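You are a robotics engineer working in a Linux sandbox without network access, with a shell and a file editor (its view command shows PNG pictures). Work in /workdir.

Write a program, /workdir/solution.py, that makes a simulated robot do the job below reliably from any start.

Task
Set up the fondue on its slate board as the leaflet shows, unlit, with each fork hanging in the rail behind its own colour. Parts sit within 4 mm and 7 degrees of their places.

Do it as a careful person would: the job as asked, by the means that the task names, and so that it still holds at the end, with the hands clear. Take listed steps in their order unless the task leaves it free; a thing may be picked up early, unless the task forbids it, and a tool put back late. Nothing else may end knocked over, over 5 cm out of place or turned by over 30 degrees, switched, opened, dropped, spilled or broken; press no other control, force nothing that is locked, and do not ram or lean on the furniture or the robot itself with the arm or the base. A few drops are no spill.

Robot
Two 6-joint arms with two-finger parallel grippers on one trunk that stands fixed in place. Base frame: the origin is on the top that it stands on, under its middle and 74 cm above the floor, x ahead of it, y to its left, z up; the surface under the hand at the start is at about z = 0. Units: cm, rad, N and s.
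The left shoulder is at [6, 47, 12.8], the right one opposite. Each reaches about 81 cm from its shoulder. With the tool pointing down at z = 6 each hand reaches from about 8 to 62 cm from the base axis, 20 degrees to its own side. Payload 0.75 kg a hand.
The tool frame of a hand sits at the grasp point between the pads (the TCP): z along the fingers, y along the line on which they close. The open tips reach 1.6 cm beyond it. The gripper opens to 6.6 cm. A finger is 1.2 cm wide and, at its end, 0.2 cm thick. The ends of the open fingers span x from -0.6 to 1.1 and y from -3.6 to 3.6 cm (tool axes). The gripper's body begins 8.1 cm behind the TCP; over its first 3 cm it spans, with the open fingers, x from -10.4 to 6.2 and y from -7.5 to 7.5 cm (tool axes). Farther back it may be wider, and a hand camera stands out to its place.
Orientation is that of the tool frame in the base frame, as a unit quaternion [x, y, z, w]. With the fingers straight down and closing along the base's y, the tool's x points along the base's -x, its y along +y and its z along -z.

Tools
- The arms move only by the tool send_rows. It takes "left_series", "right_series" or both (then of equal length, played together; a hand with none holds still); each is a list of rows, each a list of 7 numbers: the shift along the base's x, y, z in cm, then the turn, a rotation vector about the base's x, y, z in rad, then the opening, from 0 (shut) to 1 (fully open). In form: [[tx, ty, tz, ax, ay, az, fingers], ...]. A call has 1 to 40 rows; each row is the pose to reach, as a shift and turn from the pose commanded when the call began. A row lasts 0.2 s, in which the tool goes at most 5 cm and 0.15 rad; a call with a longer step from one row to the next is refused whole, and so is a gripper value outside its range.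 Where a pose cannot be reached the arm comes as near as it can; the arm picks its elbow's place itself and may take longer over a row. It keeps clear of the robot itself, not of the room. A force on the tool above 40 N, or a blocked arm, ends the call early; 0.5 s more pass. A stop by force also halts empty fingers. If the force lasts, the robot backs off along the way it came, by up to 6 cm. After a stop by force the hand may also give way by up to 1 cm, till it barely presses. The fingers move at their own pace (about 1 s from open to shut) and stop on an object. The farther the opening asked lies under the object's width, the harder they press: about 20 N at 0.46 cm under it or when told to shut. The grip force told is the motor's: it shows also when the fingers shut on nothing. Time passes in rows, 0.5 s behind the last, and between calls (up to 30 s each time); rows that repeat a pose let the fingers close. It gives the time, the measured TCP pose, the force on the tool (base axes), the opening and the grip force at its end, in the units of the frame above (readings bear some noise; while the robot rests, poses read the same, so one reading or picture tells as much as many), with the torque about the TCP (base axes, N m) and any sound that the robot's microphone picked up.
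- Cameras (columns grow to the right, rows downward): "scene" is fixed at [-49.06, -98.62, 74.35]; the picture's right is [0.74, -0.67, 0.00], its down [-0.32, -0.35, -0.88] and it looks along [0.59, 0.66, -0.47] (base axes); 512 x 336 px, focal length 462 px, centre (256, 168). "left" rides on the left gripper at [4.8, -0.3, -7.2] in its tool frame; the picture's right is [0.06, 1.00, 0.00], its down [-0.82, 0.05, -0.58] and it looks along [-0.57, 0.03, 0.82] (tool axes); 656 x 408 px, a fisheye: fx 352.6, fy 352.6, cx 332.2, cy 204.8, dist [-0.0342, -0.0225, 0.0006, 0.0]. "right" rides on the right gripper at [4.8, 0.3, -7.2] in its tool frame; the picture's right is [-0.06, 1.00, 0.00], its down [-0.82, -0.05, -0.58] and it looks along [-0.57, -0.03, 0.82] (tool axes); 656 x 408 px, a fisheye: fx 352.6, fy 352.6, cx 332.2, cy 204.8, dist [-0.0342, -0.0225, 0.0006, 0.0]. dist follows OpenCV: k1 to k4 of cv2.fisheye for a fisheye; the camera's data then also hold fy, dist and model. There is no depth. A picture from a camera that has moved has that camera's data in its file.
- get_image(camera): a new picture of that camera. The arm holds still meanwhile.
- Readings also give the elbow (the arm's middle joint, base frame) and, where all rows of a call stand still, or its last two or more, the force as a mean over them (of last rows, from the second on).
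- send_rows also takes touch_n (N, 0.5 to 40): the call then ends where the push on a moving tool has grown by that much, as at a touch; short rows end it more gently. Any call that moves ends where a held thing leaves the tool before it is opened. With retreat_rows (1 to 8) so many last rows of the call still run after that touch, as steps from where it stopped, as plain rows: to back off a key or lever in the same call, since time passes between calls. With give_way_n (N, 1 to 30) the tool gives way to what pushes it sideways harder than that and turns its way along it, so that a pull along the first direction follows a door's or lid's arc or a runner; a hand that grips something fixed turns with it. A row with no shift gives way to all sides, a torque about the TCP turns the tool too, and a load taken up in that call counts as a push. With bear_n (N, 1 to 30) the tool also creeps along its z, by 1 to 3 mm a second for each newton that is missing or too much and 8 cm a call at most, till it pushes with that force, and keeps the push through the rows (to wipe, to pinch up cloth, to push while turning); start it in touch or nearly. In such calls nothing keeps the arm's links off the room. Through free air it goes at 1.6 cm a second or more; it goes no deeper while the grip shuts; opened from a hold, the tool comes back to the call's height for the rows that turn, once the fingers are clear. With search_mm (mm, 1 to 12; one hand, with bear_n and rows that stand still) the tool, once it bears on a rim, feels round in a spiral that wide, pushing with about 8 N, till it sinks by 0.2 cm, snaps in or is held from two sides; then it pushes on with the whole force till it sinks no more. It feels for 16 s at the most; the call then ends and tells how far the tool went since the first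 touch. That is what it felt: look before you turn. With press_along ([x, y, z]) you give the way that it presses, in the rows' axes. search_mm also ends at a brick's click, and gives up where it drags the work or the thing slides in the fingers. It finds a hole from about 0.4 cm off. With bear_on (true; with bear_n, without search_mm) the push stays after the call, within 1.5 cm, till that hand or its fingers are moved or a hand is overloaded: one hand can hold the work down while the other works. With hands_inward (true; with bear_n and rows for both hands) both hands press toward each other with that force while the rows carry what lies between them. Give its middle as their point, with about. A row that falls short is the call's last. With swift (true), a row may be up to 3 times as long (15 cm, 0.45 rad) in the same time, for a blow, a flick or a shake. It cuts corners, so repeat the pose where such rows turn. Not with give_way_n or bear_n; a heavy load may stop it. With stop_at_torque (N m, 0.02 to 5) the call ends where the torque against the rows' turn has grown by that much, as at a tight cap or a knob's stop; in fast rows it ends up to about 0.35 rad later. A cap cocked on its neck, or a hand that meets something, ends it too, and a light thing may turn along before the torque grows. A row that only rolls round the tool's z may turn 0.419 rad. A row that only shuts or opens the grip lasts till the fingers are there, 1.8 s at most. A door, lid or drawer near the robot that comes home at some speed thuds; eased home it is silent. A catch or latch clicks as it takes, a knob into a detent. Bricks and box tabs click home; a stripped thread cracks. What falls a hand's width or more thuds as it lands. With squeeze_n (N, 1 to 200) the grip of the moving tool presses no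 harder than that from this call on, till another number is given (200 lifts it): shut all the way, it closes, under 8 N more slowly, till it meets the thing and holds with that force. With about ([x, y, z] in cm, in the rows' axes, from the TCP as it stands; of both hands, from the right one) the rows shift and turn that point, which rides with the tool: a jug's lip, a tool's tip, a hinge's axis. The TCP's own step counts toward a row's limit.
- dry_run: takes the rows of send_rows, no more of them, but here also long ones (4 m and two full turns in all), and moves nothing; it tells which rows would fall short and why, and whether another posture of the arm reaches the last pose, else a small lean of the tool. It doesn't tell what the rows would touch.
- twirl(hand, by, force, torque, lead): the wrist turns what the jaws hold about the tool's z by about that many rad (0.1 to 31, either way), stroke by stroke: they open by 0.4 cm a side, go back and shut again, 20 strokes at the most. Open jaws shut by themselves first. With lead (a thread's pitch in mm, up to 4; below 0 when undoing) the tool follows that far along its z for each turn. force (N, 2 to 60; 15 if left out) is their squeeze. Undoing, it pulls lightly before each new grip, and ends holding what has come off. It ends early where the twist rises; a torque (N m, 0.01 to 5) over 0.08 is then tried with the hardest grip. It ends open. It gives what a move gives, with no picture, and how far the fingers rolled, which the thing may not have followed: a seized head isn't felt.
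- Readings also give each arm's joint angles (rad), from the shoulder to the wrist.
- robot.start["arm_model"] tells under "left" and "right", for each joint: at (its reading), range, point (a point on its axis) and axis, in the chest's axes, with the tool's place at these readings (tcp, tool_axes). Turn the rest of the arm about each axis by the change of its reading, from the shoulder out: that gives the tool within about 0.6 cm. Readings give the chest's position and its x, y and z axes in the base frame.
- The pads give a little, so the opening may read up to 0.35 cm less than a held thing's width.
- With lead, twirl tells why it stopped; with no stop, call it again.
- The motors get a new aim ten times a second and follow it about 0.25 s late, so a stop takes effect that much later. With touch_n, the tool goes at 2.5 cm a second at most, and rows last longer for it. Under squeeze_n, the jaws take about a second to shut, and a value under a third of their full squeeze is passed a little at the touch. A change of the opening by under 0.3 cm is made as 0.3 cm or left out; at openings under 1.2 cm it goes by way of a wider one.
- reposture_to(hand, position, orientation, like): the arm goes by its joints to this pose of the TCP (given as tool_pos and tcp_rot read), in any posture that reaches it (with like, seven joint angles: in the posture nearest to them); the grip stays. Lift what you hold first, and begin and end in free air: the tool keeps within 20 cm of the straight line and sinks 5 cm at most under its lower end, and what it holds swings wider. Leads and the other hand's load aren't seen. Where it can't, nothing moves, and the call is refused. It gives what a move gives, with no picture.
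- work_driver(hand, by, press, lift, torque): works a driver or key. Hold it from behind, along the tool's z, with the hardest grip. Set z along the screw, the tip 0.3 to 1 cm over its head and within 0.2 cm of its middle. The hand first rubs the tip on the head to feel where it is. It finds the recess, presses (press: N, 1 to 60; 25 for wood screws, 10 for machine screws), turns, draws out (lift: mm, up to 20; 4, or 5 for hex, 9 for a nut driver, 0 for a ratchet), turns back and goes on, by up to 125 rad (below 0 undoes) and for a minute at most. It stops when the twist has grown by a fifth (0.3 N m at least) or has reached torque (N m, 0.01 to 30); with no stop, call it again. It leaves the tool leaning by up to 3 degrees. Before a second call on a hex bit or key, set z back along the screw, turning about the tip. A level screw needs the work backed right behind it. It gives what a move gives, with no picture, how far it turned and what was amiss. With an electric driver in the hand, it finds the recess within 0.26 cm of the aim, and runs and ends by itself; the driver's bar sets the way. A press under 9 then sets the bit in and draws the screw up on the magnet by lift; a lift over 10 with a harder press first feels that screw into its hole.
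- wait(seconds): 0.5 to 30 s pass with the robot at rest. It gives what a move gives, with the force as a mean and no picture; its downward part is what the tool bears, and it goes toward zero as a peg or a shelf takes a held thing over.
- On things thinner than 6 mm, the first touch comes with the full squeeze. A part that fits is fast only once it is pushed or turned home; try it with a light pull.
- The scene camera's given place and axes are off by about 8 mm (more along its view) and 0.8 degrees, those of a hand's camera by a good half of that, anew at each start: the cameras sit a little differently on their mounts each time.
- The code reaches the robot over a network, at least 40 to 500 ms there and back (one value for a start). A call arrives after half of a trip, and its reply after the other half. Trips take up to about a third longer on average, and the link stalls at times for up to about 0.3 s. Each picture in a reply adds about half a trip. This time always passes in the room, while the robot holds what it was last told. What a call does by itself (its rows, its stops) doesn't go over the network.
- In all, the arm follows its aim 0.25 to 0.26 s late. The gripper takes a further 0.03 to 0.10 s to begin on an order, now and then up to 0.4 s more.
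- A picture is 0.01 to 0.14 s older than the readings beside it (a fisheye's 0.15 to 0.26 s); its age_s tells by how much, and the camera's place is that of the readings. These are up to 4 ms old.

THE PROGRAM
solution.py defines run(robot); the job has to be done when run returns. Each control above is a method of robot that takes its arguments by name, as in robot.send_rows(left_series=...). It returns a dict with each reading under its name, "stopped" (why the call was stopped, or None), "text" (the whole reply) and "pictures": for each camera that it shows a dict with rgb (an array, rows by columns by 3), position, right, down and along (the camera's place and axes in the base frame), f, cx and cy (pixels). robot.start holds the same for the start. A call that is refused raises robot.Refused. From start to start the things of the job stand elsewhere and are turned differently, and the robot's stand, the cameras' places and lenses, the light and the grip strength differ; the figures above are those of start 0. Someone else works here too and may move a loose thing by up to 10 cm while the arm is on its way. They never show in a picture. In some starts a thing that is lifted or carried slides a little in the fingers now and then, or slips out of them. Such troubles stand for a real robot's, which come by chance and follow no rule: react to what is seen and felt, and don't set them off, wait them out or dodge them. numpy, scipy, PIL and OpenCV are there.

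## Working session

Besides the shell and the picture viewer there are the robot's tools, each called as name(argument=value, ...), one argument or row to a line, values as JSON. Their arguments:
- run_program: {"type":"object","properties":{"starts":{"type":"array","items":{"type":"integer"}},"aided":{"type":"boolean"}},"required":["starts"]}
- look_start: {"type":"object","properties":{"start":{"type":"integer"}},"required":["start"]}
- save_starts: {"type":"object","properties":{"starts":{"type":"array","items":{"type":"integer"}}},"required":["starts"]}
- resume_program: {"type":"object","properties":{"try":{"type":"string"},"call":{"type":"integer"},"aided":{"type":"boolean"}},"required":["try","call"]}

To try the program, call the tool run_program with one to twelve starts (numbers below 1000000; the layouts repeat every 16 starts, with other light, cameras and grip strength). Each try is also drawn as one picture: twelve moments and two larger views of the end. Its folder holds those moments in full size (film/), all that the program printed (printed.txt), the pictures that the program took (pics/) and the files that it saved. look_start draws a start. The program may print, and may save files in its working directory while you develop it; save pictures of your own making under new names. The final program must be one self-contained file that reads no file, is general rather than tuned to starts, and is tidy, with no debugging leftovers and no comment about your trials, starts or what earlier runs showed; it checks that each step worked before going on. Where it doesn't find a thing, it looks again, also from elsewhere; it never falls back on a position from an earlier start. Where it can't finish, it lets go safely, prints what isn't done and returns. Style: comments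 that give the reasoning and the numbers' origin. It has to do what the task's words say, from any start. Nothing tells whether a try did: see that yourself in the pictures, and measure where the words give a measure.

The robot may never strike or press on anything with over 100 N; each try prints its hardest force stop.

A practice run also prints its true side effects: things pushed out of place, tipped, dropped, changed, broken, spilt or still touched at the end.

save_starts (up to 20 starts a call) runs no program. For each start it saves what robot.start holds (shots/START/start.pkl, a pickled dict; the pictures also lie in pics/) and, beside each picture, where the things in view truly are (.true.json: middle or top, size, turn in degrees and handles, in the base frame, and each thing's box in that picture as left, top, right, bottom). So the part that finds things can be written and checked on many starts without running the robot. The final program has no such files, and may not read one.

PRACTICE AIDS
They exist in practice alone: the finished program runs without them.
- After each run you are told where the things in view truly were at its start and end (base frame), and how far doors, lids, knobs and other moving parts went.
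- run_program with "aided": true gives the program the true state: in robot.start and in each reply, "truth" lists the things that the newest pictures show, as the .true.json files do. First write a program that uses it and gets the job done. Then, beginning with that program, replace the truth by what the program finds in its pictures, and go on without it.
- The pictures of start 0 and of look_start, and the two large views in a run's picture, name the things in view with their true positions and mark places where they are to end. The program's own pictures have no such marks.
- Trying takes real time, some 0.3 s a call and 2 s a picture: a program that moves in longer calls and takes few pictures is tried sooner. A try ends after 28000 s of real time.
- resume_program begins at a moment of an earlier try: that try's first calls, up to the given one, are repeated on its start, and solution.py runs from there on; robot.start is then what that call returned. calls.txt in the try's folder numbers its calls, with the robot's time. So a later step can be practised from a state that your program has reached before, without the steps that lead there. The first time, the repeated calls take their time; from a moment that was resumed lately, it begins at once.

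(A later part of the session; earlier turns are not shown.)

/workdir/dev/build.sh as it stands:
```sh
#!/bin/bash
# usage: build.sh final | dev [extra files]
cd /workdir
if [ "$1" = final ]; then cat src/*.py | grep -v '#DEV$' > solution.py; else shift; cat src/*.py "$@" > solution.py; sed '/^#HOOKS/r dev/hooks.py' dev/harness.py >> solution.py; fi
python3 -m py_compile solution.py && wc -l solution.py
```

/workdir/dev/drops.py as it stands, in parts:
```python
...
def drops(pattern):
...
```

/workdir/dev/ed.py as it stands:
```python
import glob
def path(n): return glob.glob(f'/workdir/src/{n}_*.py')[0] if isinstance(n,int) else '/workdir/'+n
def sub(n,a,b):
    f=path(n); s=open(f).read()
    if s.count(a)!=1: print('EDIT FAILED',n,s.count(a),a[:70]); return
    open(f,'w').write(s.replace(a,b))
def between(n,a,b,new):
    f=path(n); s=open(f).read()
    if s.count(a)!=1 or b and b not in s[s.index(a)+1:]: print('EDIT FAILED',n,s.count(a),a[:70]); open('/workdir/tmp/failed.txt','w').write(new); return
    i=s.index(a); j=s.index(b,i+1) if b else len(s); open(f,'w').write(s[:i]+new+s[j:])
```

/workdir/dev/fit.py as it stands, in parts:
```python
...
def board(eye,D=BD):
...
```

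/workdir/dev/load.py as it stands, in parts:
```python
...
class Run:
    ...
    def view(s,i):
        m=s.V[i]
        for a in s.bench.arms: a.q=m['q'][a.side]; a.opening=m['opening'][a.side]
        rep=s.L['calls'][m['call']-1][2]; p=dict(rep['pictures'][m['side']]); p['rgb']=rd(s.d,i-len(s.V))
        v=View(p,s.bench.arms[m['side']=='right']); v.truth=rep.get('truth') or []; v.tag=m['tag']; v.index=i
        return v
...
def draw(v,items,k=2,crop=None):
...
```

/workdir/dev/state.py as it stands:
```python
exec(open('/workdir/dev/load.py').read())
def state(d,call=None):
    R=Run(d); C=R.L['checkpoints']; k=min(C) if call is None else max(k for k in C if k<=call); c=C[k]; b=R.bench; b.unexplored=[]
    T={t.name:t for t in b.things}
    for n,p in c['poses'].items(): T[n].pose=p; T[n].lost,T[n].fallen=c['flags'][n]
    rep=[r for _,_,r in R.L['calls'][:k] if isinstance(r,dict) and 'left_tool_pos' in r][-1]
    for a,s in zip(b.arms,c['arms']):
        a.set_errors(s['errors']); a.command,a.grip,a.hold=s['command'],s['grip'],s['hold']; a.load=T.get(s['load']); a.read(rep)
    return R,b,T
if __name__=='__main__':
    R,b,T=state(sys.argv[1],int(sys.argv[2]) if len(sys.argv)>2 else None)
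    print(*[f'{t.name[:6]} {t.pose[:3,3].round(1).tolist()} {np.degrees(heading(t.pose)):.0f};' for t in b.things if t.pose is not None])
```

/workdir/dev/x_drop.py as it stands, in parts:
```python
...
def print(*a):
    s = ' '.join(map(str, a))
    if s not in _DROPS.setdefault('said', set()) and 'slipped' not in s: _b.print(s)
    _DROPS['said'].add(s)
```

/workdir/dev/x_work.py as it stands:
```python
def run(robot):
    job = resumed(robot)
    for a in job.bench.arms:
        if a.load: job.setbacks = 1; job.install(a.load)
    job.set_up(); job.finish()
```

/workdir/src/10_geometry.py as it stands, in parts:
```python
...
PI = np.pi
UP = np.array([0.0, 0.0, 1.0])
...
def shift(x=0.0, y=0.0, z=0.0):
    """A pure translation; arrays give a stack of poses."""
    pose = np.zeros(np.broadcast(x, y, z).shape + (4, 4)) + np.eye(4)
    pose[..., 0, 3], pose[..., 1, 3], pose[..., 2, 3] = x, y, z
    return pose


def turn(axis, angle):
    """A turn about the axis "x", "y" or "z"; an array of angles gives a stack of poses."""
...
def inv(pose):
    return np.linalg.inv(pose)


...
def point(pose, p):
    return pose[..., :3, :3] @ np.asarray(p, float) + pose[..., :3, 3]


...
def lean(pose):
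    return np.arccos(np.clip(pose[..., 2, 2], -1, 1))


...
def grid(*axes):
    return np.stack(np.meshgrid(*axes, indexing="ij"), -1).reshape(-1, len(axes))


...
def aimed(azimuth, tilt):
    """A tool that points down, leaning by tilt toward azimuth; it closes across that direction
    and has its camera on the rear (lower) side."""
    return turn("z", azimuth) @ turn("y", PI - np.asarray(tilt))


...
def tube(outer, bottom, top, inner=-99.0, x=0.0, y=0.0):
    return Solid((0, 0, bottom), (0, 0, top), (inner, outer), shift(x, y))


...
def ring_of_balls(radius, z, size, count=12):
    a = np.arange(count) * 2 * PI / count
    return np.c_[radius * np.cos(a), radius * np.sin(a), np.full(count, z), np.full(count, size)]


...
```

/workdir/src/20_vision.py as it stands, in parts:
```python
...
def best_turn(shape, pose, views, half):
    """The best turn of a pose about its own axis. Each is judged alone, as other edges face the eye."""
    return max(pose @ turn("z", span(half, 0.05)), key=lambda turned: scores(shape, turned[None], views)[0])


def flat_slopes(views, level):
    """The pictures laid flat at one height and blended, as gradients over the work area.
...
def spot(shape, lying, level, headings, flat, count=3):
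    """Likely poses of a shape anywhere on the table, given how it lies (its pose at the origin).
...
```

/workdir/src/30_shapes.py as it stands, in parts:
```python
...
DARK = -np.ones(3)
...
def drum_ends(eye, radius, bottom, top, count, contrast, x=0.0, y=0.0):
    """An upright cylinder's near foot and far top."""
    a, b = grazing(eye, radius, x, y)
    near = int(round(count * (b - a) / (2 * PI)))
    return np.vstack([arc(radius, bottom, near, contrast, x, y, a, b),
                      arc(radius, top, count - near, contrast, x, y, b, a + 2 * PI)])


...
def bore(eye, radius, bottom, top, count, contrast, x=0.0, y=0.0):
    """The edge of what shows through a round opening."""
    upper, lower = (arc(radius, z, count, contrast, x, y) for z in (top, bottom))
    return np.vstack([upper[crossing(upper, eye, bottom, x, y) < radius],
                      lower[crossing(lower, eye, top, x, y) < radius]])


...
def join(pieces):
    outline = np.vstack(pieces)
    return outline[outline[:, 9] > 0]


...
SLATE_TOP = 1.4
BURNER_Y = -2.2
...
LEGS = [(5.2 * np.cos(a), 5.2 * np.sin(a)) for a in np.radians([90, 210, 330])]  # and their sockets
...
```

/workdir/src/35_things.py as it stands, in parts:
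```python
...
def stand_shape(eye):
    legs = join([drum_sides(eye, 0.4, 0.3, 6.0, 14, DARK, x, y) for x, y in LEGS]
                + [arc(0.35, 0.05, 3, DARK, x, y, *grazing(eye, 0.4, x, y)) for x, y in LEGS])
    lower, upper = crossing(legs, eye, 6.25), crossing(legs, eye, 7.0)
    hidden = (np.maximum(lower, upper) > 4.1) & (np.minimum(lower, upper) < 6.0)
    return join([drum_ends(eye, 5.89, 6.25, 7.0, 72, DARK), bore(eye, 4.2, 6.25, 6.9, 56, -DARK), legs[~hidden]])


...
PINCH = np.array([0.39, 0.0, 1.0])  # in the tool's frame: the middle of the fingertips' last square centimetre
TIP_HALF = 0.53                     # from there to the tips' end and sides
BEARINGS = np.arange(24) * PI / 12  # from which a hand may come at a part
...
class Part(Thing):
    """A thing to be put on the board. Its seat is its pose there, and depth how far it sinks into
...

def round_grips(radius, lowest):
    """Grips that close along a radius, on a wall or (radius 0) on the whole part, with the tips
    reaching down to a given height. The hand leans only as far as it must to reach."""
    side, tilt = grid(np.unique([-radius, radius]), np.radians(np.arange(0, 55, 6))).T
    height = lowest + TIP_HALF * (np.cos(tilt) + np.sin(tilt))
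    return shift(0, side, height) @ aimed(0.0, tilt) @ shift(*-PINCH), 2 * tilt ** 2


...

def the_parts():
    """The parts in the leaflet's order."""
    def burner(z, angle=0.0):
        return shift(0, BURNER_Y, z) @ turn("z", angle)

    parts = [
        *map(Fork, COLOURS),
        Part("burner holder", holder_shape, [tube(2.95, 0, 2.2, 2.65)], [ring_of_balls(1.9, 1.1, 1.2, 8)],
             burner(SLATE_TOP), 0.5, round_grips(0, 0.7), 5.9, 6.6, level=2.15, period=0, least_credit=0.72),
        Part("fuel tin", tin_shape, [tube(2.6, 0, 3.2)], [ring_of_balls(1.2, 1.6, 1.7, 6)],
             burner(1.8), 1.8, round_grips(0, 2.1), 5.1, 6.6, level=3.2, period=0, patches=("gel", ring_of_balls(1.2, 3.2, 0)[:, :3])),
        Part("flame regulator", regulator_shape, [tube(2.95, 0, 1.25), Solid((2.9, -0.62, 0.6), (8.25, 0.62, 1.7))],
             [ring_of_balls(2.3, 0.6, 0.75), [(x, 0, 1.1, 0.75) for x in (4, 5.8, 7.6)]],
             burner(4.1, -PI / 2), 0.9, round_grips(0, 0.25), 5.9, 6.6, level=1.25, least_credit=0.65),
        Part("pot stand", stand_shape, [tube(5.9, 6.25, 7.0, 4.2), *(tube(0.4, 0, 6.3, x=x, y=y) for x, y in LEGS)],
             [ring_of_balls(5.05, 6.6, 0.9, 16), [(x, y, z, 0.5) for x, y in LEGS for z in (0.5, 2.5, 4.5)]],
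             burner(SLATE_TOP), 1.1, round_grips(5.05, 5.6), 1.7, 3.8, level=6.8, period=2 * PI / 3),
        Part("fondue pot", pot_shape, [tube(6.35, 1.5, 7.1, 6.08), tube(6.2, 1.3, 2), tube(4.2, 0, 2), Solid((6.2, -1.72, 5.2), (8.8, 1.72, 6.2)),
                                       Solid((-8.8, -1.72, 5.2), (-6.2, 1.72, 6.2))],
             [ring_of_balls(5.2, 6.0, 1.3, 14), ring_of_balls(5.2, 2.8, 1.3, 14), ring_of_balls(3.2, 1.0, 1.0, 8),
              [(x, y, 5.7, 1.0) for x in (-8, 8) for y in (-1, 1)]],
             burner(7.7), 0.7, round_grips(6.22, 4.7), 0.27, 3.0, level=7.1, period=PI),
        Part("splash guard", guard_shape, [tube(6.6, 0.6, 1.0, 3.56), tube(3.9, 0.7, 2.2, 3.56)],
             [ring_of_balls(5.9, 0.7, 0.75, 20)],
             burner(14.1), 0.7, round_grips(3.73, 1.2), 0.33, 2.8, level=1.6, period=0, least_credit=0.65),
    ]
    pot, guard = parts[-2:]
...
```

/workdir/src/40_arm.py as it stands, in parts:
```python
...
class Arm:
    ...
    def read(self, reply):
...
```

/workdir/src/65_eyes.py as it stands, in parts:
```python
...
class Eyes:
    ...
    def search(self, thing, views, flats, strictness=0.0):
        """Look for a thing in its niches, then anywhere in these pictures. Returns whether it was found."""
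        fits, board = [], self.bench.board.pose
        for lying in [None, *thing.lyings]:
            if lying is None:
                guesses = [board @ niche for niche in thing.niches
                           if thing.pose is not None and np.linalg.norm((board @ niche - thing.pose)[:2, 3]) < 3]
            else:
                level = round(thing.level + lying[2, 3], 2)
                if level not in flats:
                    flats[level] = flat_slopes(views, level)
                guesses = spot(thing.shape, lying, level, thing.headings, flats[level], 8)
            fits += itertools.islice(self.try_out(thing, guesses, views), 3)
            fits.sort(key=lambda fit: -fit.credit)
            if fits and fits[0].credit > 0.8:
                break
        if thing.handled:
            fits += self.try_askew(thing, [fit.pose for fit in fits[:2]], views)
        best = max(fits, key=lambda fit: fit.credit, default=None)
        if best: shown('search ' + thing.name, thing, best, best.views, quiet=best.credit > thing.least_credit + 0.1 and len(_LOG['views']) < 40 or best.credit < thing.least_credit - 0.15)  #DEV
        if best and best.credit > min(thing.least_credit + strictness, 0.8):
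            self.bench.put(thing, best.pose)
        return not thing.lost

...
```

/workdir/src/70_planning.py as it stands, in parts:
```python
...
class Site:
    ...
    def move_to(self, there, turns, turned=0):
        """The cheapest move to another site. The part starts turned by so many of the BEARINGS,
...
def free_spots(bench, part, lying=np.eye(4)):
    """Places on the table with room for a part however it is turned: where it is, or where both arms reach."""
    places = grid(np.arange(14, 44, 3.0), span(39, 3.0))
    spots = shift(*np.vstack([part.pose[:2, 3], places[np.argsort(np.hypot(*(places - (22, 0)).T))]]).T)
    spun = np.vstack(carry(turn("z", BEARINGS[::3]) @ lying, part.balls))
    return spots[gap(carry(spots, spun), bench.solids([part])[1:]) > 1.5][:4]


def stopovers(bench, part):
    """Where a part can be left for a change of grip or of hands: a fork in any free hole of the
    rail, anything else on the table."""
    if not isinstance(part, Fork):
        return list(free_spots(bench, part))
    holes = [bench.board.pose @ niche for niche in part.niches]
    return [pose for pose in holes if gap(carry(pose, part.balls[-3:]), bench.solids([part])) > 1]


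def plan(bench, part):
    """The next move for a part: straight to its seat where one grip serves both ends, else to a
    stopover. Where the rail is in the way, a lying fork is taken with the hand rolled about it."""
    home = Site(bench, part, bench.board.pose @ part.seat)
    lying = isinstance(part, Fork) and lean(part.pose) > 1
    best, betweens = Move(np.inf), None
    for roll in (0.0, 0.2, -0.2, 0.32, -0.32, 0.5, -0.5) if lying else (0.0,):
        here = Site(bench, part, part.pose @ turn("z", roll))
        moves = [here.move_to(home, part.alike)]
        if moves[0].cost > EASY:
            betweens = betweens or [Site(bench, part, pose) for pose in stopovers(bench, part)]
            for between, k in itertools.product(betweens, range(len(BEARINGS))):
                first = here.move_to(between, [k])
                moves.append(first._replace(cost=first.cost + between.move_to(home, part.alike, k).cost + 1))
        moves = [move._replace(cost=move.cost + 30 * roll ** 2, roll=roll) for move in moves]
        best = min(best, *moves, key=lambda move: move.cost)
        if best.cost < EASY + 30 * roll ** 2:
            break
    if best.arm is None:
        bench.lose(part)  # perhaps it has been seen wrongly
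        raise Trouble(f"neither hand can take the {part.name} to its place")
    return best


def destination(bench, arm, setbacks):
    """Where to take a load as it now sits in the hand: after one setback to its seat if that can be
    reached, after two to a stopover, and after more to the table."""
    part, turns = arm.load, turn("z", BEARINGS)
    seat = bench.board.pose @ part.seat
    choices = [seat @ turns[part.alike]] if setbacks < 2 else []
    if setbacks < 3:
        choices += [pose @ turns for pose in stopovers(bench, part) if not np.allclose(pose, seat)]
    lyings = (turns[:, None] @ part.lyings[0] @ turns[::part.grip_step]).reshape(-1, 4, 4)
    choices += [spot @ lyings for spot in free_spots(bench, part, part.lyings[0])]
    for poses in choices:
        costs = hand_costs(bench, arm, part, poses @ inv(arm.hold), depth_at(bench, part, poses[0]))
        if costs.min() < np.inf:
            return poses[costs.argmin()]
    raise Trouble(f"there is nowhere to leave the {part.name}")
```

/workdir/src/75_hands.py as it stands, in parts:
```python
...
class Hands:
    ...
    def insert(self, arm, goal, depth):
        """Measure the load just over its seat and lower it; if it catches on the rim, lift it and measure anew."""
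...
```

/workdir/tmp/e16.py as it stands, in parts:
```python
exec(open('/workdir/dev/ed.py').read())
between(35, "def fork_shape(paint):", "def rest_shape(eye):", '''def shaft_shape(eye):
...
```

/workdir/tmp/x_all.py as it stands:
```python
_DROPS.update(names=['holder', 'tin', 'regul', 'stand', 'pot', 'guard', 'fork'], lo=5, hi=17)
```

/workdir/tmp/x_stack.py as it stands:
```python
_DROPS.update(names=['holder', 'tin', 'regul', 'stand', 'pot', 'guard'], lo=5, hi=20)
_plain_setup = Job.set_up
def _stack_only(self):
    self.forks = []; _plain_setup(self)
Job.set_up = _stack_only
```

run_program(
  starts=[0,3,6,8],
  aided=true,
)

```text
start 0: the program ran to its end; ended at 837 s after 555 calls; force stops 0; side effects: none; picture: runs/024_start0/film.png
truly, at the start (base frame, cm): fondue board middle [41.3, 3.6, 6.3], turned -89.0 degrees; burner holder middle [13.3, 4.3, 1.1], turned -38.0 degrees; fuel tin middle [25.7, 3.4, 1.6], turned 113.0 degrees; flame regulator middle [22.5, -9.7, 0.9], turned -116.0 degrees; pot stand middle [36.6, 27.4, 3.5], turned -95.0 degrees; fondue pot middle [54.8, 33.8, 3.6], turned -109.0 degrees; splash guard middle [27.8, 49.7, 1.1], turned 148.0 degrees; fondue fork middle [34.3, -33.7, 1.8], turned -89.0 degrees; fondue fork middle [34.0, -21.1, 1.8], turned -89.0 degrees; fondue fork middle [34.5, -42.1, 1.8], turned -89.0 degrees; fondue fork middle [34.1, -25.3, 1.8], turned -89.0 degrees; fondue fork middle [34.4, -37.9, 1.8], turned -89.0 degrees; fondue fork middle [34.2, -29.5, 1.8], turned -89.0 degrees; fork rest middle [35.6, -31.5, 0.8], turned -89.0 degrees
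truly, at the end (base frame, cm): fondue board middle [41.3, 3.6, 6.3], turned -89.0 degrees; burner holder middle [39.1, 3.5, 2.5], turned 20.0 degrees; fuel tin middle [39.2, 3.6, 3.4], turned 90.0 degrees; flame regulator middle [36.5, 3.5, 5.0], turned -179.0 degrees; pot stand middle [19.2, 30.3, 3.5], turned -87.0 degrees; fondue pot middle [54.8, 33.8, 3.6], turned -109.0 degrees; splash guard middle [27.8, 49.7, 1.1], turned 148.0 degrees; fondue fork middle [34.3, -33.7, 1.8], turned -89.0 degrees; fondue fork middle [34.0, -21.1, 1.8], turned -89.0 degrees; fondue fork middle [34.5, -42.1, 1.8], turned -89.0 degrees; fondue fork middle [34.1, -25.3, 1.8], turned -89.0 degrees; fondue fork middle [34.4, -37.9, 1.8], turned -89.0 degrees; fondue fork middle [34.2, -29.5, 1.8], turned -89.0 degrees; fork rest middle [35.6, -31.5, 0.8], turned -89.0 degrees
dropped burner holder from 7.0 to [31.1, 2.0, 3.4] 19
dropped fuel tin from 4.0 to [39.1, 3.5, 3.4] 0
dropped flame regulator from 9.0 to [31.3, 1.8, 2.3] 8
dropped pot stand from 13.0 to [19.2, 30.3, 3.5] 180
Setback: the pot stand is nowhere in sight.
Not in place: red fork, yellow fork, green fork, blue fork, white fork, purple fork, pot stand, fondue pot, splash guard.

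start 3: the program ran to its end; ended at 1056 s after 593 calls; force stops 0; side effects: none; picture: runs/024_start3/film.png
truly, at the start (base frame, cm): fondue board middle [36.2, 0.8, 6.3], turned -95.0 degrees; burner holder middle [32.3, 22.3, 1.1], turned 112.0 degrees; fuel tin middle [12.9, 11.4, 1.6], turned -114.0 degrees; flame regulator middle [15.5, -2.5, 0.9], turned -112.0 degrees; pot stand middle [10.2, 27.4, 3.5], turned -143.0 degrees; fondue pot middle [53.5, 31.0, 3.6], turned 46.0 degrees; splash guard middle [29.9, 42.5, 1.1], turned 99.0 degrees; fondue fork middle [36.9, -32.9, 1.8], turned -90.0 degrees; fondue fork middle [36.9, -20.3, 1.8], turned -90.0 degrees; fondue fork middle [36.9, -41.3, 1.8], turned -90.0 degrees; fondue fork middle [36.9, -24.5, 1.8], turned -90.0 degrees; fondue fork middle [36.9, -37.1, 1.8], turned -90.0 degrees; fondue fork middle [36.9, -28.7, 1.8], turned -90.0 degrees; fork rest middle [38.2, -30.8, 0.8], turned -90.0 degrees; leaflet middle [65.0, -31.6, 13.3], turned -86.0 degrees
truly, at the end (base frame, cm): fondue board middle [36.2, 0.8, 6.3], turned -95.0 degrees; burner holder middle [34.0, 0.9, 2.5], turned 73.0 degrees; fuel tin middle [34.0, 1.0, 3.4], turned -96.0 degrees; flame regulator middle [31.4, 1.2, 5.0], turned 174.0 degrees; pot stand middle [16.8, 5.1, 3.5], turned 138.0 degrees; fondue pot middle [53.5, 31.0, 3.6], turned 46.0 degrees; splash guard middle [29.9, 42.5, 1.1], turned 99.0 degrees; fondue fork middle [36.9, -32.9, 1.8], turned -90.0 degrees; fondue fork middle [36.9, -20.3, 1.8], turned -90.0 degrees; fondue fork middle [36.9, -41.3, 1.8], turned -90.0 degrees; fondue fork middle [36.9, -24.5, 1.8], turned -90.0 degrees; fondue fork middle [36.9,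 -37.1, 1.8], turned -90.0 degrees; fondue fork middle [36.9, -28.7, 1.8], turned -90.0 degrees; fork rest middle [38.2, -30.8, 0.8], turned -90.0 degrees
dropped burner holder from 10.0 to [34.9, 10.2, 2.5] 0
dropped fuel tin from 6.0 to [21.1, 3.8, 1.6] 0
dropped flame regulator from 9.0 to [22.4, -2.0, 1.5] 13
dropped pot stand from 6.0 to [16.8, 5.1, 3.5] 180
Setback: the pot stand is nowhere in sight.
Not in place: red fork, yellow fork, green fork, blue fork, white fork, purple fork, pot stand, fondue pot, splash guard.

start 6: the program ran to its end; ended at 905 s after 642 calls; force stops 0; side effects: none; picture: runs/024_start6/film.png
truly, at the start (base frame, cm): fondue board middle [39.9, -3.5, 6.3], turned -91.0 degrees; burner holder middle [18.0, 10.2, 1.1], turned -14.0 degrees; fuel tin middle [14.7, -9.3, 1.6], turned 145.0 degrees; flame regulator middle [23.7, -7.3, 0.9], turned -88.0 degrees; pot stand middle [29.5, 19.5, 3.5], turned -91.0 degrees; fondue pot middle [48.6, 26.1, 3.6], turned -53.0 degrees; splash guard middle [27.2, 44.5, 1.1], turned 165.0 degrees; fondue fork middle [28.5, -38.3, 1.8], turned -71.0 degrees; fondue fork middle [24.3, -26.4, 1.8], turned -71.0 degrees; fondue fork middle [31.3, -46.2, 1.8], turned -71.0 degrees; fondue fork middle [25.7, -30.3, 1.8], turned -71.0 degrees; fondue fork middle [29.9, -42.2, 1.8], turned -71.0 degrees; fondue fork middle [27.1, -34.3, 1.8], turned -71.0 degrees; fork rest middle [29.0, -35.8, 0.8], turned -71.0 degrees; leaflet middle [65.0, -34.7, 13.3], turned -81.0 degrees
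truly, at the end (base frame, cm): fondue board middle [39.9, -3.5, 6.3], turned -91.0 degrees; burner holder middle [37.7, -3.5, 2.5], turned -55.0 degrees; flame regulator middle [35.1, -3.6, 5.0], turned 179.0 degrees; pot stand middle [37.7, -3.5, 4.9], turned -91.0 degrees; fondue pot middle [37.7, -3.5, 11.3], turned -91.0 degrees; splash guard middle [37.6, -3.5, 15.2], turned -34.0 degrees; fondue fork middle [28.5, -38.3, 1.8], turned -71.0 degrees; fondue fork middle [24.3, -26.4, 1.8], turned -71.0 degrees; fondue fork middle [31.3, -46.2, 1.8], turned -71.0 degrees; fondue fork middle [25.7, -30.3, 1.8], turned -71.0 degrees; fondue fork middle [29.9, -42.2, 1.8], turned -71.0 degrees; fondue fork middle [27.1, -34.3, 1.8], turned -71.0 degrees; fork rest middle [29.0, -35.8, 0.8], turned -71.0 degrees
dropped burner holder from 4.0 to [21.3, 6.8, 1.1] 0
dropped fuel tin from 3.0 to [14.7, -9.6, 1.6] 0
dropped flame regulator from 9.0 to [24.8, -5.7, 0.9] 0
Setback: the pot stand is not where it was.
dropped pot stand from 5.0 to [31.7, 22.0, 4.3] 60
dropped fondue pot from 18.0 to [34.5, 8.2, 5.0] 0
dropped splash guard from 10.0 to [39.1, 32.4, 1.1] 0
Not in place: red fork, yellow fork, green fork, blue fork, white fork, purple fork.

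start 8: the program ran to its end; ended at 1021 s after 597 calls; force stops 0; side effects: none; picture: runs/024_start8/film.png
truly, at the start (base frame, cm): fondue board middle [51.8, 0.7, 6.3], turned -9.0 degrees; burner holder middle [35.0, 22.3, 1.1], turned -3.0 degrees; fuel tin middle [21.2, -4.1, 1.6], turned 64.0 degrees; flame regulator middle [21.0, -25.6, 0.9], turned -82.0 degrees; pot stand middle [22.5, 20.0, 3.5], turned -115.0 degrees; fondue pot middle [54.9, 28.3, 3.6], turned -71.0 degrees; splash guard middle [28.5, 42.6, 1.1], turned 41.0 degrees; fondue fork middle [34.7, -38.7, 1.8], turned -96.0 degrees; fondue fork middle [36.1, -26.2, 1.8], turned -96.0 degrees; fondue fork middle [33.8, -47.0, 1.8], turned -96.0 degrees; fondue fork middle [35.6, -30.3, 1.8], turned -96.0 degrees; fondue fork middle [34.2, -42.9, 1.8], turned -96.0 degrees; fondue fork middle [35.2, -34.5, 1.8], turned -96.0 degrees; fork rest middle [36.2, -36.7, 0.8], turned -96.0 degrees; leaflet middle [58.7, -36.3, 13.3], turned -98.0 degrees
truly, at the end (base frame, cm): 
dropped burner holder from 17.0 to [40.6, 24.2, 1.1] 0
dropped fuel tin from 5.0 to [28.3, -0.9, 1.6] 0
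dropped flame regulator from 8.0 to [50.2, -7.6, 3.3] 31
dropped pot stand from 9.0 to [22.2, 18.3, 12.9] 1
Setback: the pot stand is nowhere in sight.
Not in place: red fork, yellow fork, green fork, blue fork, white fork, purple fork, pot stand, fondue pot, splash guard.
```

```bash
cd /workdir && sed -n '/^def grazing/,/^def block/p' src/30_shapes.py; grep -n "^LEGS" src/*.py; sed -n '/^def aimed/,/^$/p' src/10_geometry.py;  grep -A3 "DROP pot stand" runs/024_start8/notes.txt | cut -c1-120
```

```text
def grazing(eye, radius, x=0.0, y=0.0):
    """The two bearings at which sight lines graze an upright cylinder."""
    toward = np.arctan2(eye[1] - y, eye[0] - x)
    half = np.arccos(min(radius / (np.hypot(eye[0] - x, eye[1] - y) + 1e-9), 1.0))
    return toward - half, toward + half


def drum_ends(eye, radius, bottom, top, count, contrast, x=0.0, y=0.0):
    """An upright cylinder's near foot and far top."""
    a, b = grazing(eye, radius, x, y)
    near = int(round(count * (b - a) / (2 * PI)))
    return np.vstack([arc(radius, bottom, near, contrast, x, y, a, b),
                      arc(radius, top, count - near, contrast, x, y, b, a + 2 * PI)])


def drum_sides(eye, radius, bottom, top, count, contrast, x=0.0, y=0.0):
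    a, b = grazing(eye, radius, x, y)
    left, right = ((x + radius * np.cos(c), y + radius * np.sin(c)) for c in (a, b))
    return np.vstack([line((*right, bottom), (*right, top), count, contrast, b - a > 1),
                      line((*left, top), (*left, bottom), count, contrast, b - a > 1)])


def crossing(outline, eye, z, x=0.0, y=0.0):
    """How far from (x, y) each sample's sight line passes through the height z."""
    p = outline[:, :3]
    p = p + (eye - p) * ((z - p[:, 2]) / (eye[2] - p[:, 2] + 1e-9))[:, None]
    return np.hypot(p[:, 0] - x, p[:, 1] - y)


def bore(eye, radius, bottom, top, count, contrast, x=0.0, y=0.0):
    """The edge of what shows through a round opening."""
    upper, lower = (arc(radius, z, count, contrast, x, y) for z in (top, bottom))
    return np.vstack([upper[crossing(upper, eye, bottom, x, y) < radius],
                      lower[crossing(lower, eye, top, x, y) < radius]])


def block(eye, low, high, contrast, spacing=0.35, rounding=0.1, weight=1.0):
src/30_shapes.py:117:LEGS = [(5.2 * np.cos(a), 5.2 * np.sin(a)) for a in np.radians([90, 210, 330])]  # and their sockets
def aimed(azimuth, tilt):
    """A tool that points down, leaning by tilt toward azimuth; it closes across that direction
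    and has its camera on the rear (lower) side."""
    return turn("z", azimuth) @ turn("y", PI - np.asarray(tilt))

[371 v62 616s] DROP pot stand [21.5, 18.3, 9.4] 0.01
[374 v62 621s] LANDED 1 [22.2, 18.3, 12.9] -119.0 1 [9.3, 16.5] 0.0
[374 v62 621s] TROUBLE the pot stand has slipped out
[377 v62 627s]     view 2309 1.101 [0, 0, 0, 0, 0, 0, 0] 27.0 1.1 45.0 -1.6
```

```bash
cd /workdir && ls runs/024_start8/film | head -20; python3 - <<'EOF'
import pickle
L=pickle.load(open('/workdir/runs/024_start8/log.pkl','rb')); last=None
for i,(n,kw,r) in enumerate(L['calls']):
    if i>365 and isinstance(r,dict):
        for t in r.get('truth') or []:
            if t['name']=='pot stand' and (t['centre'],t['tilt'])!=last and (i<390 or i%25==0):
                last=(t['centre'],t['tilt']); print(i+1,last,r.get('left_tool_pos'),r.get('left_grip_width'),r.get('right_tool_pos'),r.get('right_grip_width'))
EOF
```

```text
00_0s.png
01_34s.png
02_71s.png
03_111s.png
04_170s.png
05_231s.png
06_360s.png
07_485s.png
08_621s.png
09_731s.png
10_868s.png
11_1021s.png
367 ([22.4, 20.0, 3.5], 0) [20.78, 24.34, 7.0] 1.72 [26.5, -46.79, 31.28] 6.6
368 ([22.3, 20.1, 4.3], 1) [20.67, 24.43, 7.85] 1.72 [26.5, -46.79, 31.28] 6.6
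369 ([22.4, 20.0, 5.7], 1) [20.73, 24.32, 9.28] 1.72 [26.49, -46.79, 31.28] 6.6
370 ([22.5, 19.9, 7.0], 0) [20.84, 24.24, 10.5] 1.72 [26.49, -46.79, 31.28] 6.6
371 ([22.2, 18.3, 12.9], 1) [20.74, 22.59, 16.52] 1.72 [26.49, -46.79, 31.28] 6.6
```

View /workdir/runs/024_start8/film/09_731s.png

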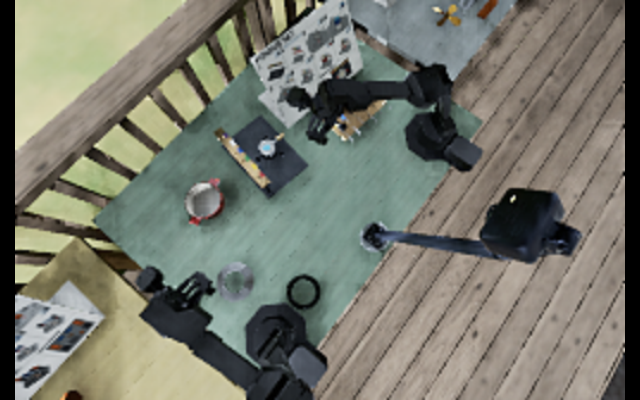

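```bash
cd /workdir && cat > tmp/e17.py <<'EOF'
exec(open('/workdir/dev/ed.py').read())
sub(35, """    hidden = (np.maximum(lower, upper) > 4.1) & (np.minimum(lower, upper) < 6.0)
    return join([drum_ends(eye, 5.89, 6.25, 7.0, 72, DARK), bore(eye, 4.2, 6.25, 6.9, 56, -DARK), legs[~hidden]])
""", """    hidden = (np.maximum(lower, upper) > 4.1) & (np.minimum(lower, upper) < 6.0) & (eye[2] > 6.6)
    far, near = (6.25, 7.0) if eye[2] > 6.6 else (7.0, 6.25)
    return join([drum_ends(eye, 5.89, far, near, 72, DARK), bore(eye, 4.2, 6.25, 6.9, 56, -DARK), legs[~hidden]])
""")
sub(35, '''def round_grips(radius, lowest):
    """Grips that close along a radius, on a wall or (radius 0) on the whole part, with the tips
    reaching down to a given height. The hand leans only as far as it must to reach."""
    side, tilt = grid(np.unique([-radius, radius]), np.radians(np.arange(0, 55, 6))).T
    height = lowest + TIP_HALF * (np.cos(tilt) + np.sin(tilt))
    return shift(0, side, height) @ aimed(0.0, tilt) @ shift(*-PINCH), 2 * tilt ** 2
''', '''def round_grips(radius, lowest, sense=1):
    """Grips that close along a radius, on a wall or (radius 0) on the whole part, with the tips
    reaching down to a given height. The hand leans (in that sense) only as far as it must to reach."""
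    side, tilt = grid(np.unique([-radius, radius]), np.radians(np.arange(0, 55, 6))).T
    height = lowest + TIP_HALF * (np.cos(tilt) + np.sin(tilt))
    return shift(0, side, height) @ aimed(0.0, sense * tilt) @ shift(*-PINCH), 2 * tilt ** 2
''')
sub(35, '''def the_parts():
    """The parts in the leaflet's order."""
    def burner(z, angle=0.0):
        return shift(0, BURNER_Y, z) @ turn("z", angle)

''', '''def burner(z, angle=0.0):
    return shift(0, BURNER_Y, z) @ turn("z", angle)


class Stand(Part):
    """Being top-heavy, it tends to land on its ring if it falls. No wrist turns it back in one
    move, so it is first laid on its side, on the ring's edge and two feet."""

    on_side = shift(z=3.65) @ turn("x", 1.25)

    def __init__(self):
        overturned = shift(z=7.0) @ turn("y", PI)
        (above, costs), (below, _) = round_grips(5.05, 5.6), round_grips(5.05, 0.1, -1)
        super().__init__("pot stand", stand_shape,
                         [tube(5.9, 6.25, 7.0, 4.2), *(tube(0.4, 0, 6.3, x=x, y=y) for x, y in LEGS)],
                         [ring_of_balls(5.05, 6.6, 0.9, 16), [(x, y, z, 0.5) for x, y in LEGS for z in (0.5, 2.5, 4.5)]],
                         burner(SLATE_TOP), 1.1, (np.vstack([above, overturned @ below]), np.tile(costs, 2)), 1.7, 3.8,
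                         level=6.8, period=2 * PI / 3)
        self.lyings.append(overturned)


def the_parts():
    """The parts in the leaflet's order."""
''')
between(35, '        Part("pot stand", stand_shape, [tube', '        Part("fondue pot"', "        Stand(),\n")
sub(65, "level = round(thing.level + lying[2, 3], 2)", "level = round(point(lying, thing.level * UP)[2], 2)")
sub(70, """    if not isinstance(part, Fork):
        return list(free_spots(bench, part))
""", """    if isinstance(part, Stand) and lean(part.pose) > 1.2:
        return [spot @ turn("z", a) @ part.on_side for spot in free_spots(bench, part, part.on_side)[::2] for a in BEARINGS[::2]]
    if not isinstance(part, Fork):
        return list(free_spots(bench, part))
""")
sub(70, """            for between, k in itertools.product(betweens, range(len(BEARINGS))):
                first = here.move_to(between, [k])
                moves.append(first._replace(cost=first.cost + between.move_to(home, part.alike, k).cost + 1))
""", """            for between in betweens:
                for k in part.alike if lean(between.pose) > 1 else range(len(BEARINGS)):
                    first = here.move_to(between, [k])
                    moves.append(first._replace(cost=first.cost + between.move_to(home, part.alike, k).cost + 1))
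""")
sub(70, """    lyings = (turns[:, None] @ part.lyings[0] @ turns[::part.grip_step]).reshape(-1, 4, 4)
    choices += [spot @ lyings for spot in free_spots(bench, part, part.lyings[0])]
""", """    for lying in part.lyings:
        ways = (turns[:, None] @ lying @ turns[::6]).reshape(-1, 4, 4)
        choices += [spot @ ways for spot in free_spots(bench, part, lying)]
""")
EOF
python3 tmp/e17.py; grep -n "def lean" -A3 src/10_geometry.py
cat > tmp/t4.py <<'EOF'
import sys; sys.path.insert(0,'dev')
import drops as D
from drops import *
for d,R,b,part,v,c,yaw,tilt in drops(sys.argv[1]):
    if sys.argv[2] not in part.name: continue
    part.handled=True; got=[]
    D.shown=lambda w,p,fit,*a,**k: got.append(round(fit.credit,2))
    for n in (3,15):
        if Eyes(b).search(part,[R.view(v+1+i) for i in range(n)],{},0.18): break
    t=time.time()
    try:
        m=plan(b,part); s=f'{m.arm.side} {m.cost:.1f} tilts {180-np.degrees(lean(part.pose@m.grip)):.0f} {180-np.degrees(lean(m.goal@m.grip)):.0f} goal {m.goal[:3,3].round()} {lean(m.goal):.2f}'
    except Trouble as e: s='NONE '+str(point(inv(b.board.pose),part.pose[:3,3]).round())
    print(d[4:],got,c.round(1),part.pose[:3,3].round(1),part.pose[:3,2].round(1),round(time.time()-t),'s',s)
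EOF
OMP_NUM_THREADS=1 python3 tmp/t4.py "024*" stand
```

```text
94:def lean(pose):
95-    return np.arccos(np.clip(pose[..., 2, 2], -1, 1))
96-
97-
start0 [np.float64(0.27), np.float64(0.3)] [18.8 29.8  3.5] [35.3 16.2 12.6] [ 0. -0.  1.] 1 s left 1.2 tilts 10 12 goal [39.  3.  1.] 0.00
start3 [np.float64(0.26), np.float64(0.28)] [16.4  5.1  3.5] [10.  23.5  6.2] [-0. -0.  1.] 1 s left 1.1 tilts 5 6 goal [34.  1.  1.] 0.00
start6 [np.float64(0.7)] [32.  22.   4.3] [32.  25.   2.7] [ 0.1 -0.9  0.4] 1 s right 1.5 tilts 71 6 goal [38. -3.  1.] 0.00
start8 [np.float64(0.29), np.float64(0.3)] [21.4 18.3 12.9] [21.5 18.3  9.4] [-0. -0.  1.] 0 s left 2.2 tilts 30 30 goal [51. -1.  1.] 0.00
```

```bash
cd /workdir && cat > tmp/t6.py <<'EOF'
import sys; sys.path.insert(0,'dev')
from drops import *
ims=[]
for d,R,b,part,v,c,yaw,tilt in drops("024_start[03]"):
    if 'stand' not in part.name: continue
    V=[R.view(v+1+i) for i in range(3)]
    G=spot(part.shape,part.lyings[1],.2,part.headings,flat_slopes(V,.2),3); print([g[:3,3] for g in G],c)
    p=best_turn(part.shape,shift(*c[:2])@part.lyings[1],V,1.05)
    ims+=[draw(x,[(part.shape,p)],1.5,(330,330)) for x in V[:2]]
cv2.imwrite('tmp/a.png',np.hstack(ims)[...,::-1])
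EOF
OMP_NUM_THREADS=1 python3 tmp/t6.py
```

```text
[array([61., 33.,  7.]), array([16.5 , 29.75,  7.  ]), array([21.25, 30.75,  7.  ])] [18.76 29.78  3.5 ]
[array([17.,  7.,  7.]), array([18.75,  4.75,  7.  ]), array([34.25, -2.  ,  7.  ])] [16.4   5.07  3.5 ]
```

View /workdir/tmp/a.png

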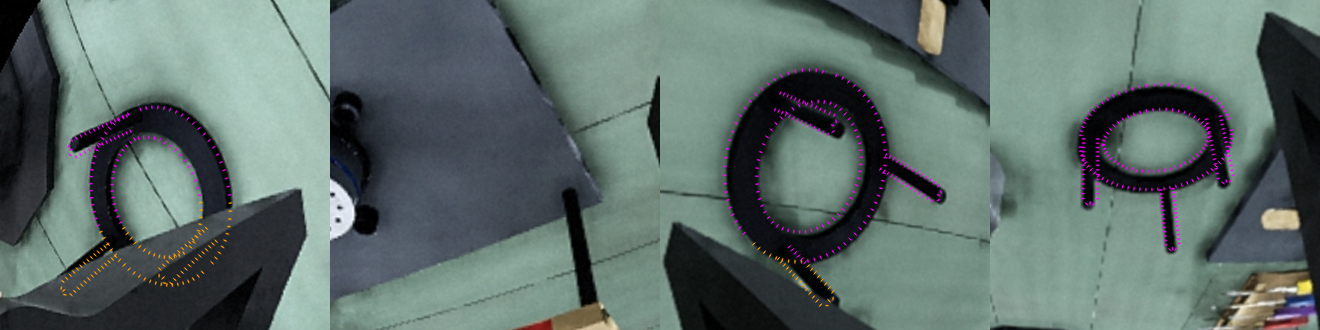

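```bash
cd /workdir && cat > tmp/e18.py <<'EOF'
exec(open('/workdir/dev/ed.py').read())
sub(35, """    far, near = (6.25, 7.0) if eye[2] > 6.6 else (7.0, 6.25)
    return join([drum_ends(eye, 5.89, far, near, 72, DARK), bore(eye, 4.2, 6.25, 6.9, 56, -DARK), legs[~hidden]])
""", """    far, near, dark = (6.25, 7.0, DARK) if eye[2] > 6.6 else (7.0, 6.25, -DARK)  # from below, arcs run backward
    return join([drum_ends(eye, 5.89, far, near, 72, dark), bore(eye, 4.2, 6.25, 6.9, 56, -dark), legs[~hidden]])
""")
EOF
python3 tmp/e18.py; sed -i 's/got.append(round(fit.credit,2))/got.append(round(float(fit.credit),2))/' tmp/t4.py; OMP_NUM_THREADS=1 python3 tmp/t4.py "024*" stand
```

```text
start0 [0.37, 0.84] [18.8 29.8  3.5] [19.  29.9  7. ] [-0. -0. -1.] 9 s left 4.9 tilts 30 92 goal [19. 30.  4.] 1.25
start3 [0.88] [16.4  5.1  3.5] [16.3  4.8  7. ] [-0. -0. -1.] 9 s right 5.0 tilts 30 92 goal [14. -9.  4.] 1.25
start6 [0.88] [32.  22.   4.3] [32.  25.   2.8] [ 0.1 -0.9  0.4] 0 s right 1.5 tilts 71 6 goal [38. -3.  1.] 0.00
start8 [0.82] [21.4 18.3 12.9] [ 6.9 30.4  7. ] [ 0. -0. -1.] 9 s left 5.3 tilts 36 89 goal [23.  3.  4.] 1.25
```

```bash
cd /workdir && grep -h "stand has slipped" runs/024_start[038]/notes.txt; python3 dev/resume.py runs/024_start3; python3 dev/resume.py runs/024_start8;  python3 dev/resume.py runs/024_start0; sed "s/'holder', 'tin', 'regul', 'stand', 'pot', /'fondue pot', /" tmp/x_stack.py > tmp/x_pg.py
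```

```text
[331 v58 497s] TROUBLE the pot stand has slipped out
[372 v62 648s] TROUBLE the pot stand has slipped out
[374 v62 621s] TROUBLE the pot stand has slipped out
{96: [], 120: [], 175: [], 201: [], 267: [], 292: [], 349: [], 375: [], 446: [], 519: []}
{90: [], 115: [], 175: [], 203: [], 269: [], 297: [], 351: [], 377: [], 448: [], 522: []}
{94: [], 119: [], 173: [], 215: [], 226: [], 252: [], 307: [], 334: [], 406: [], 480: []}
```

```bash
cd /workdir && python3 dev/resume.py runs/024_start3 375 && dev/build.sh dev tmp/resume.py dev/x_work.py dev/x_drop.py tmp/x_pg.py
```

```text
2211 solution.py
```

resume_program(
  try="024_start3",
  call=375,
  aided=true,
)

```text
start 3: the program ran to its end; ended at 1241 s after 314 calls; force stops 0; side effects: none; picture: runs/025_start3/film.png
truly, at the start (base frame, cm): fondue board middle [36.2, 0.8, 6.3], turned -95.0 degrees; burner holder middle [32.3, 22.3, 1.1], turned 112.0 degrees; fuel tin middle [12.9, 11.4, 1.6], turned -114.0 degrees; flame regulator middle [15.5, -2.5, 0.9], turned -112.0 degrees; pot stand middle [10.2, 27.4, 3.5], turned -143.0 degrees; fondue pot middle [53.5, 31.0, 3.6], turned 46.0 degrees; splash guard middle [29.9, 42.5, 1.1], turned 99.0 degrees; fondue fork middle [36.9, -32.9, 1.8], turned -90.0 degrees; fondue fork middle [36.9, -20.3, 1.8], turned -90.0 degrees; fondue fork middle [36.9, -41.3, 1.8], turned -90.0 degrees; fondue fork middle [36.9, -24.5, 1.8], turned -90.0 degrees; fondue fork middle [36.9, -37.1, 1.8], turned -90.0 degrees; fondue fork middle [36.9, -28.7, 1.8], turned -90.0 degrees; fork rest middle [38.2, -30.8, 0.8], turned -90.0 degrees; leaflet middle [65.0, -31.6, 13.3], turned -86.0 degrees
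truly, at the end (base frame, cm): fondue board middle [36.2, 0.8, 6.3], turned -95.0 degrees; burner holder middle [34.0, 0.9, 2.5], turned 73.0 degrees; fuel tin middle [34.0, 1.0, 3.4], turned -96.0 degrees; flame regulator middle [31.4, 1.2, 5.0], turned 175.0 degrees; pot stand middle [34.0, 1.0, 4.9], turned -95.0 degrees; fondue pot middle [34.0, 1.0, 11.3], turned 84.0 degrees; splash guard middle [34.0, 1.0, 15.2], turned -119.0 degrees; fondue fork middle [36.9, -32.9, 1.8], turned -90.0 degrees; fondue fork middle [36.9, -20.3, 1.8], turned -90.0 degrees; fondue fork middle [36.9, -41.3, 1.8], turned -90.0 degrees; fondue fork middle [36.9, -24.5, 1.8], turned -90.0 degrees; fondue fork middle [36.9, -37.1, 1.8], turned -90.0 degrees; fondue fork middle [36.9, -28.7, 1.8], turned -90.0 degrees; fork rest middle [38.2, -30.8, 0.8], turned -90.0 degrees
dropped fondue pot from 15.0 to [47.7, 21.2, 3.6] 0
dropped splash guard from 16.0 to [37.1, 36.8, 1.1] 0
Not in place: red fork, yellow fork, green fork, blue fork, white fork, purple fork.
```

```bash
cd /workdir && dev/build.sh dev dev/x_drop.py tmp/x_all.py
```

```text
2188 solution.py
```

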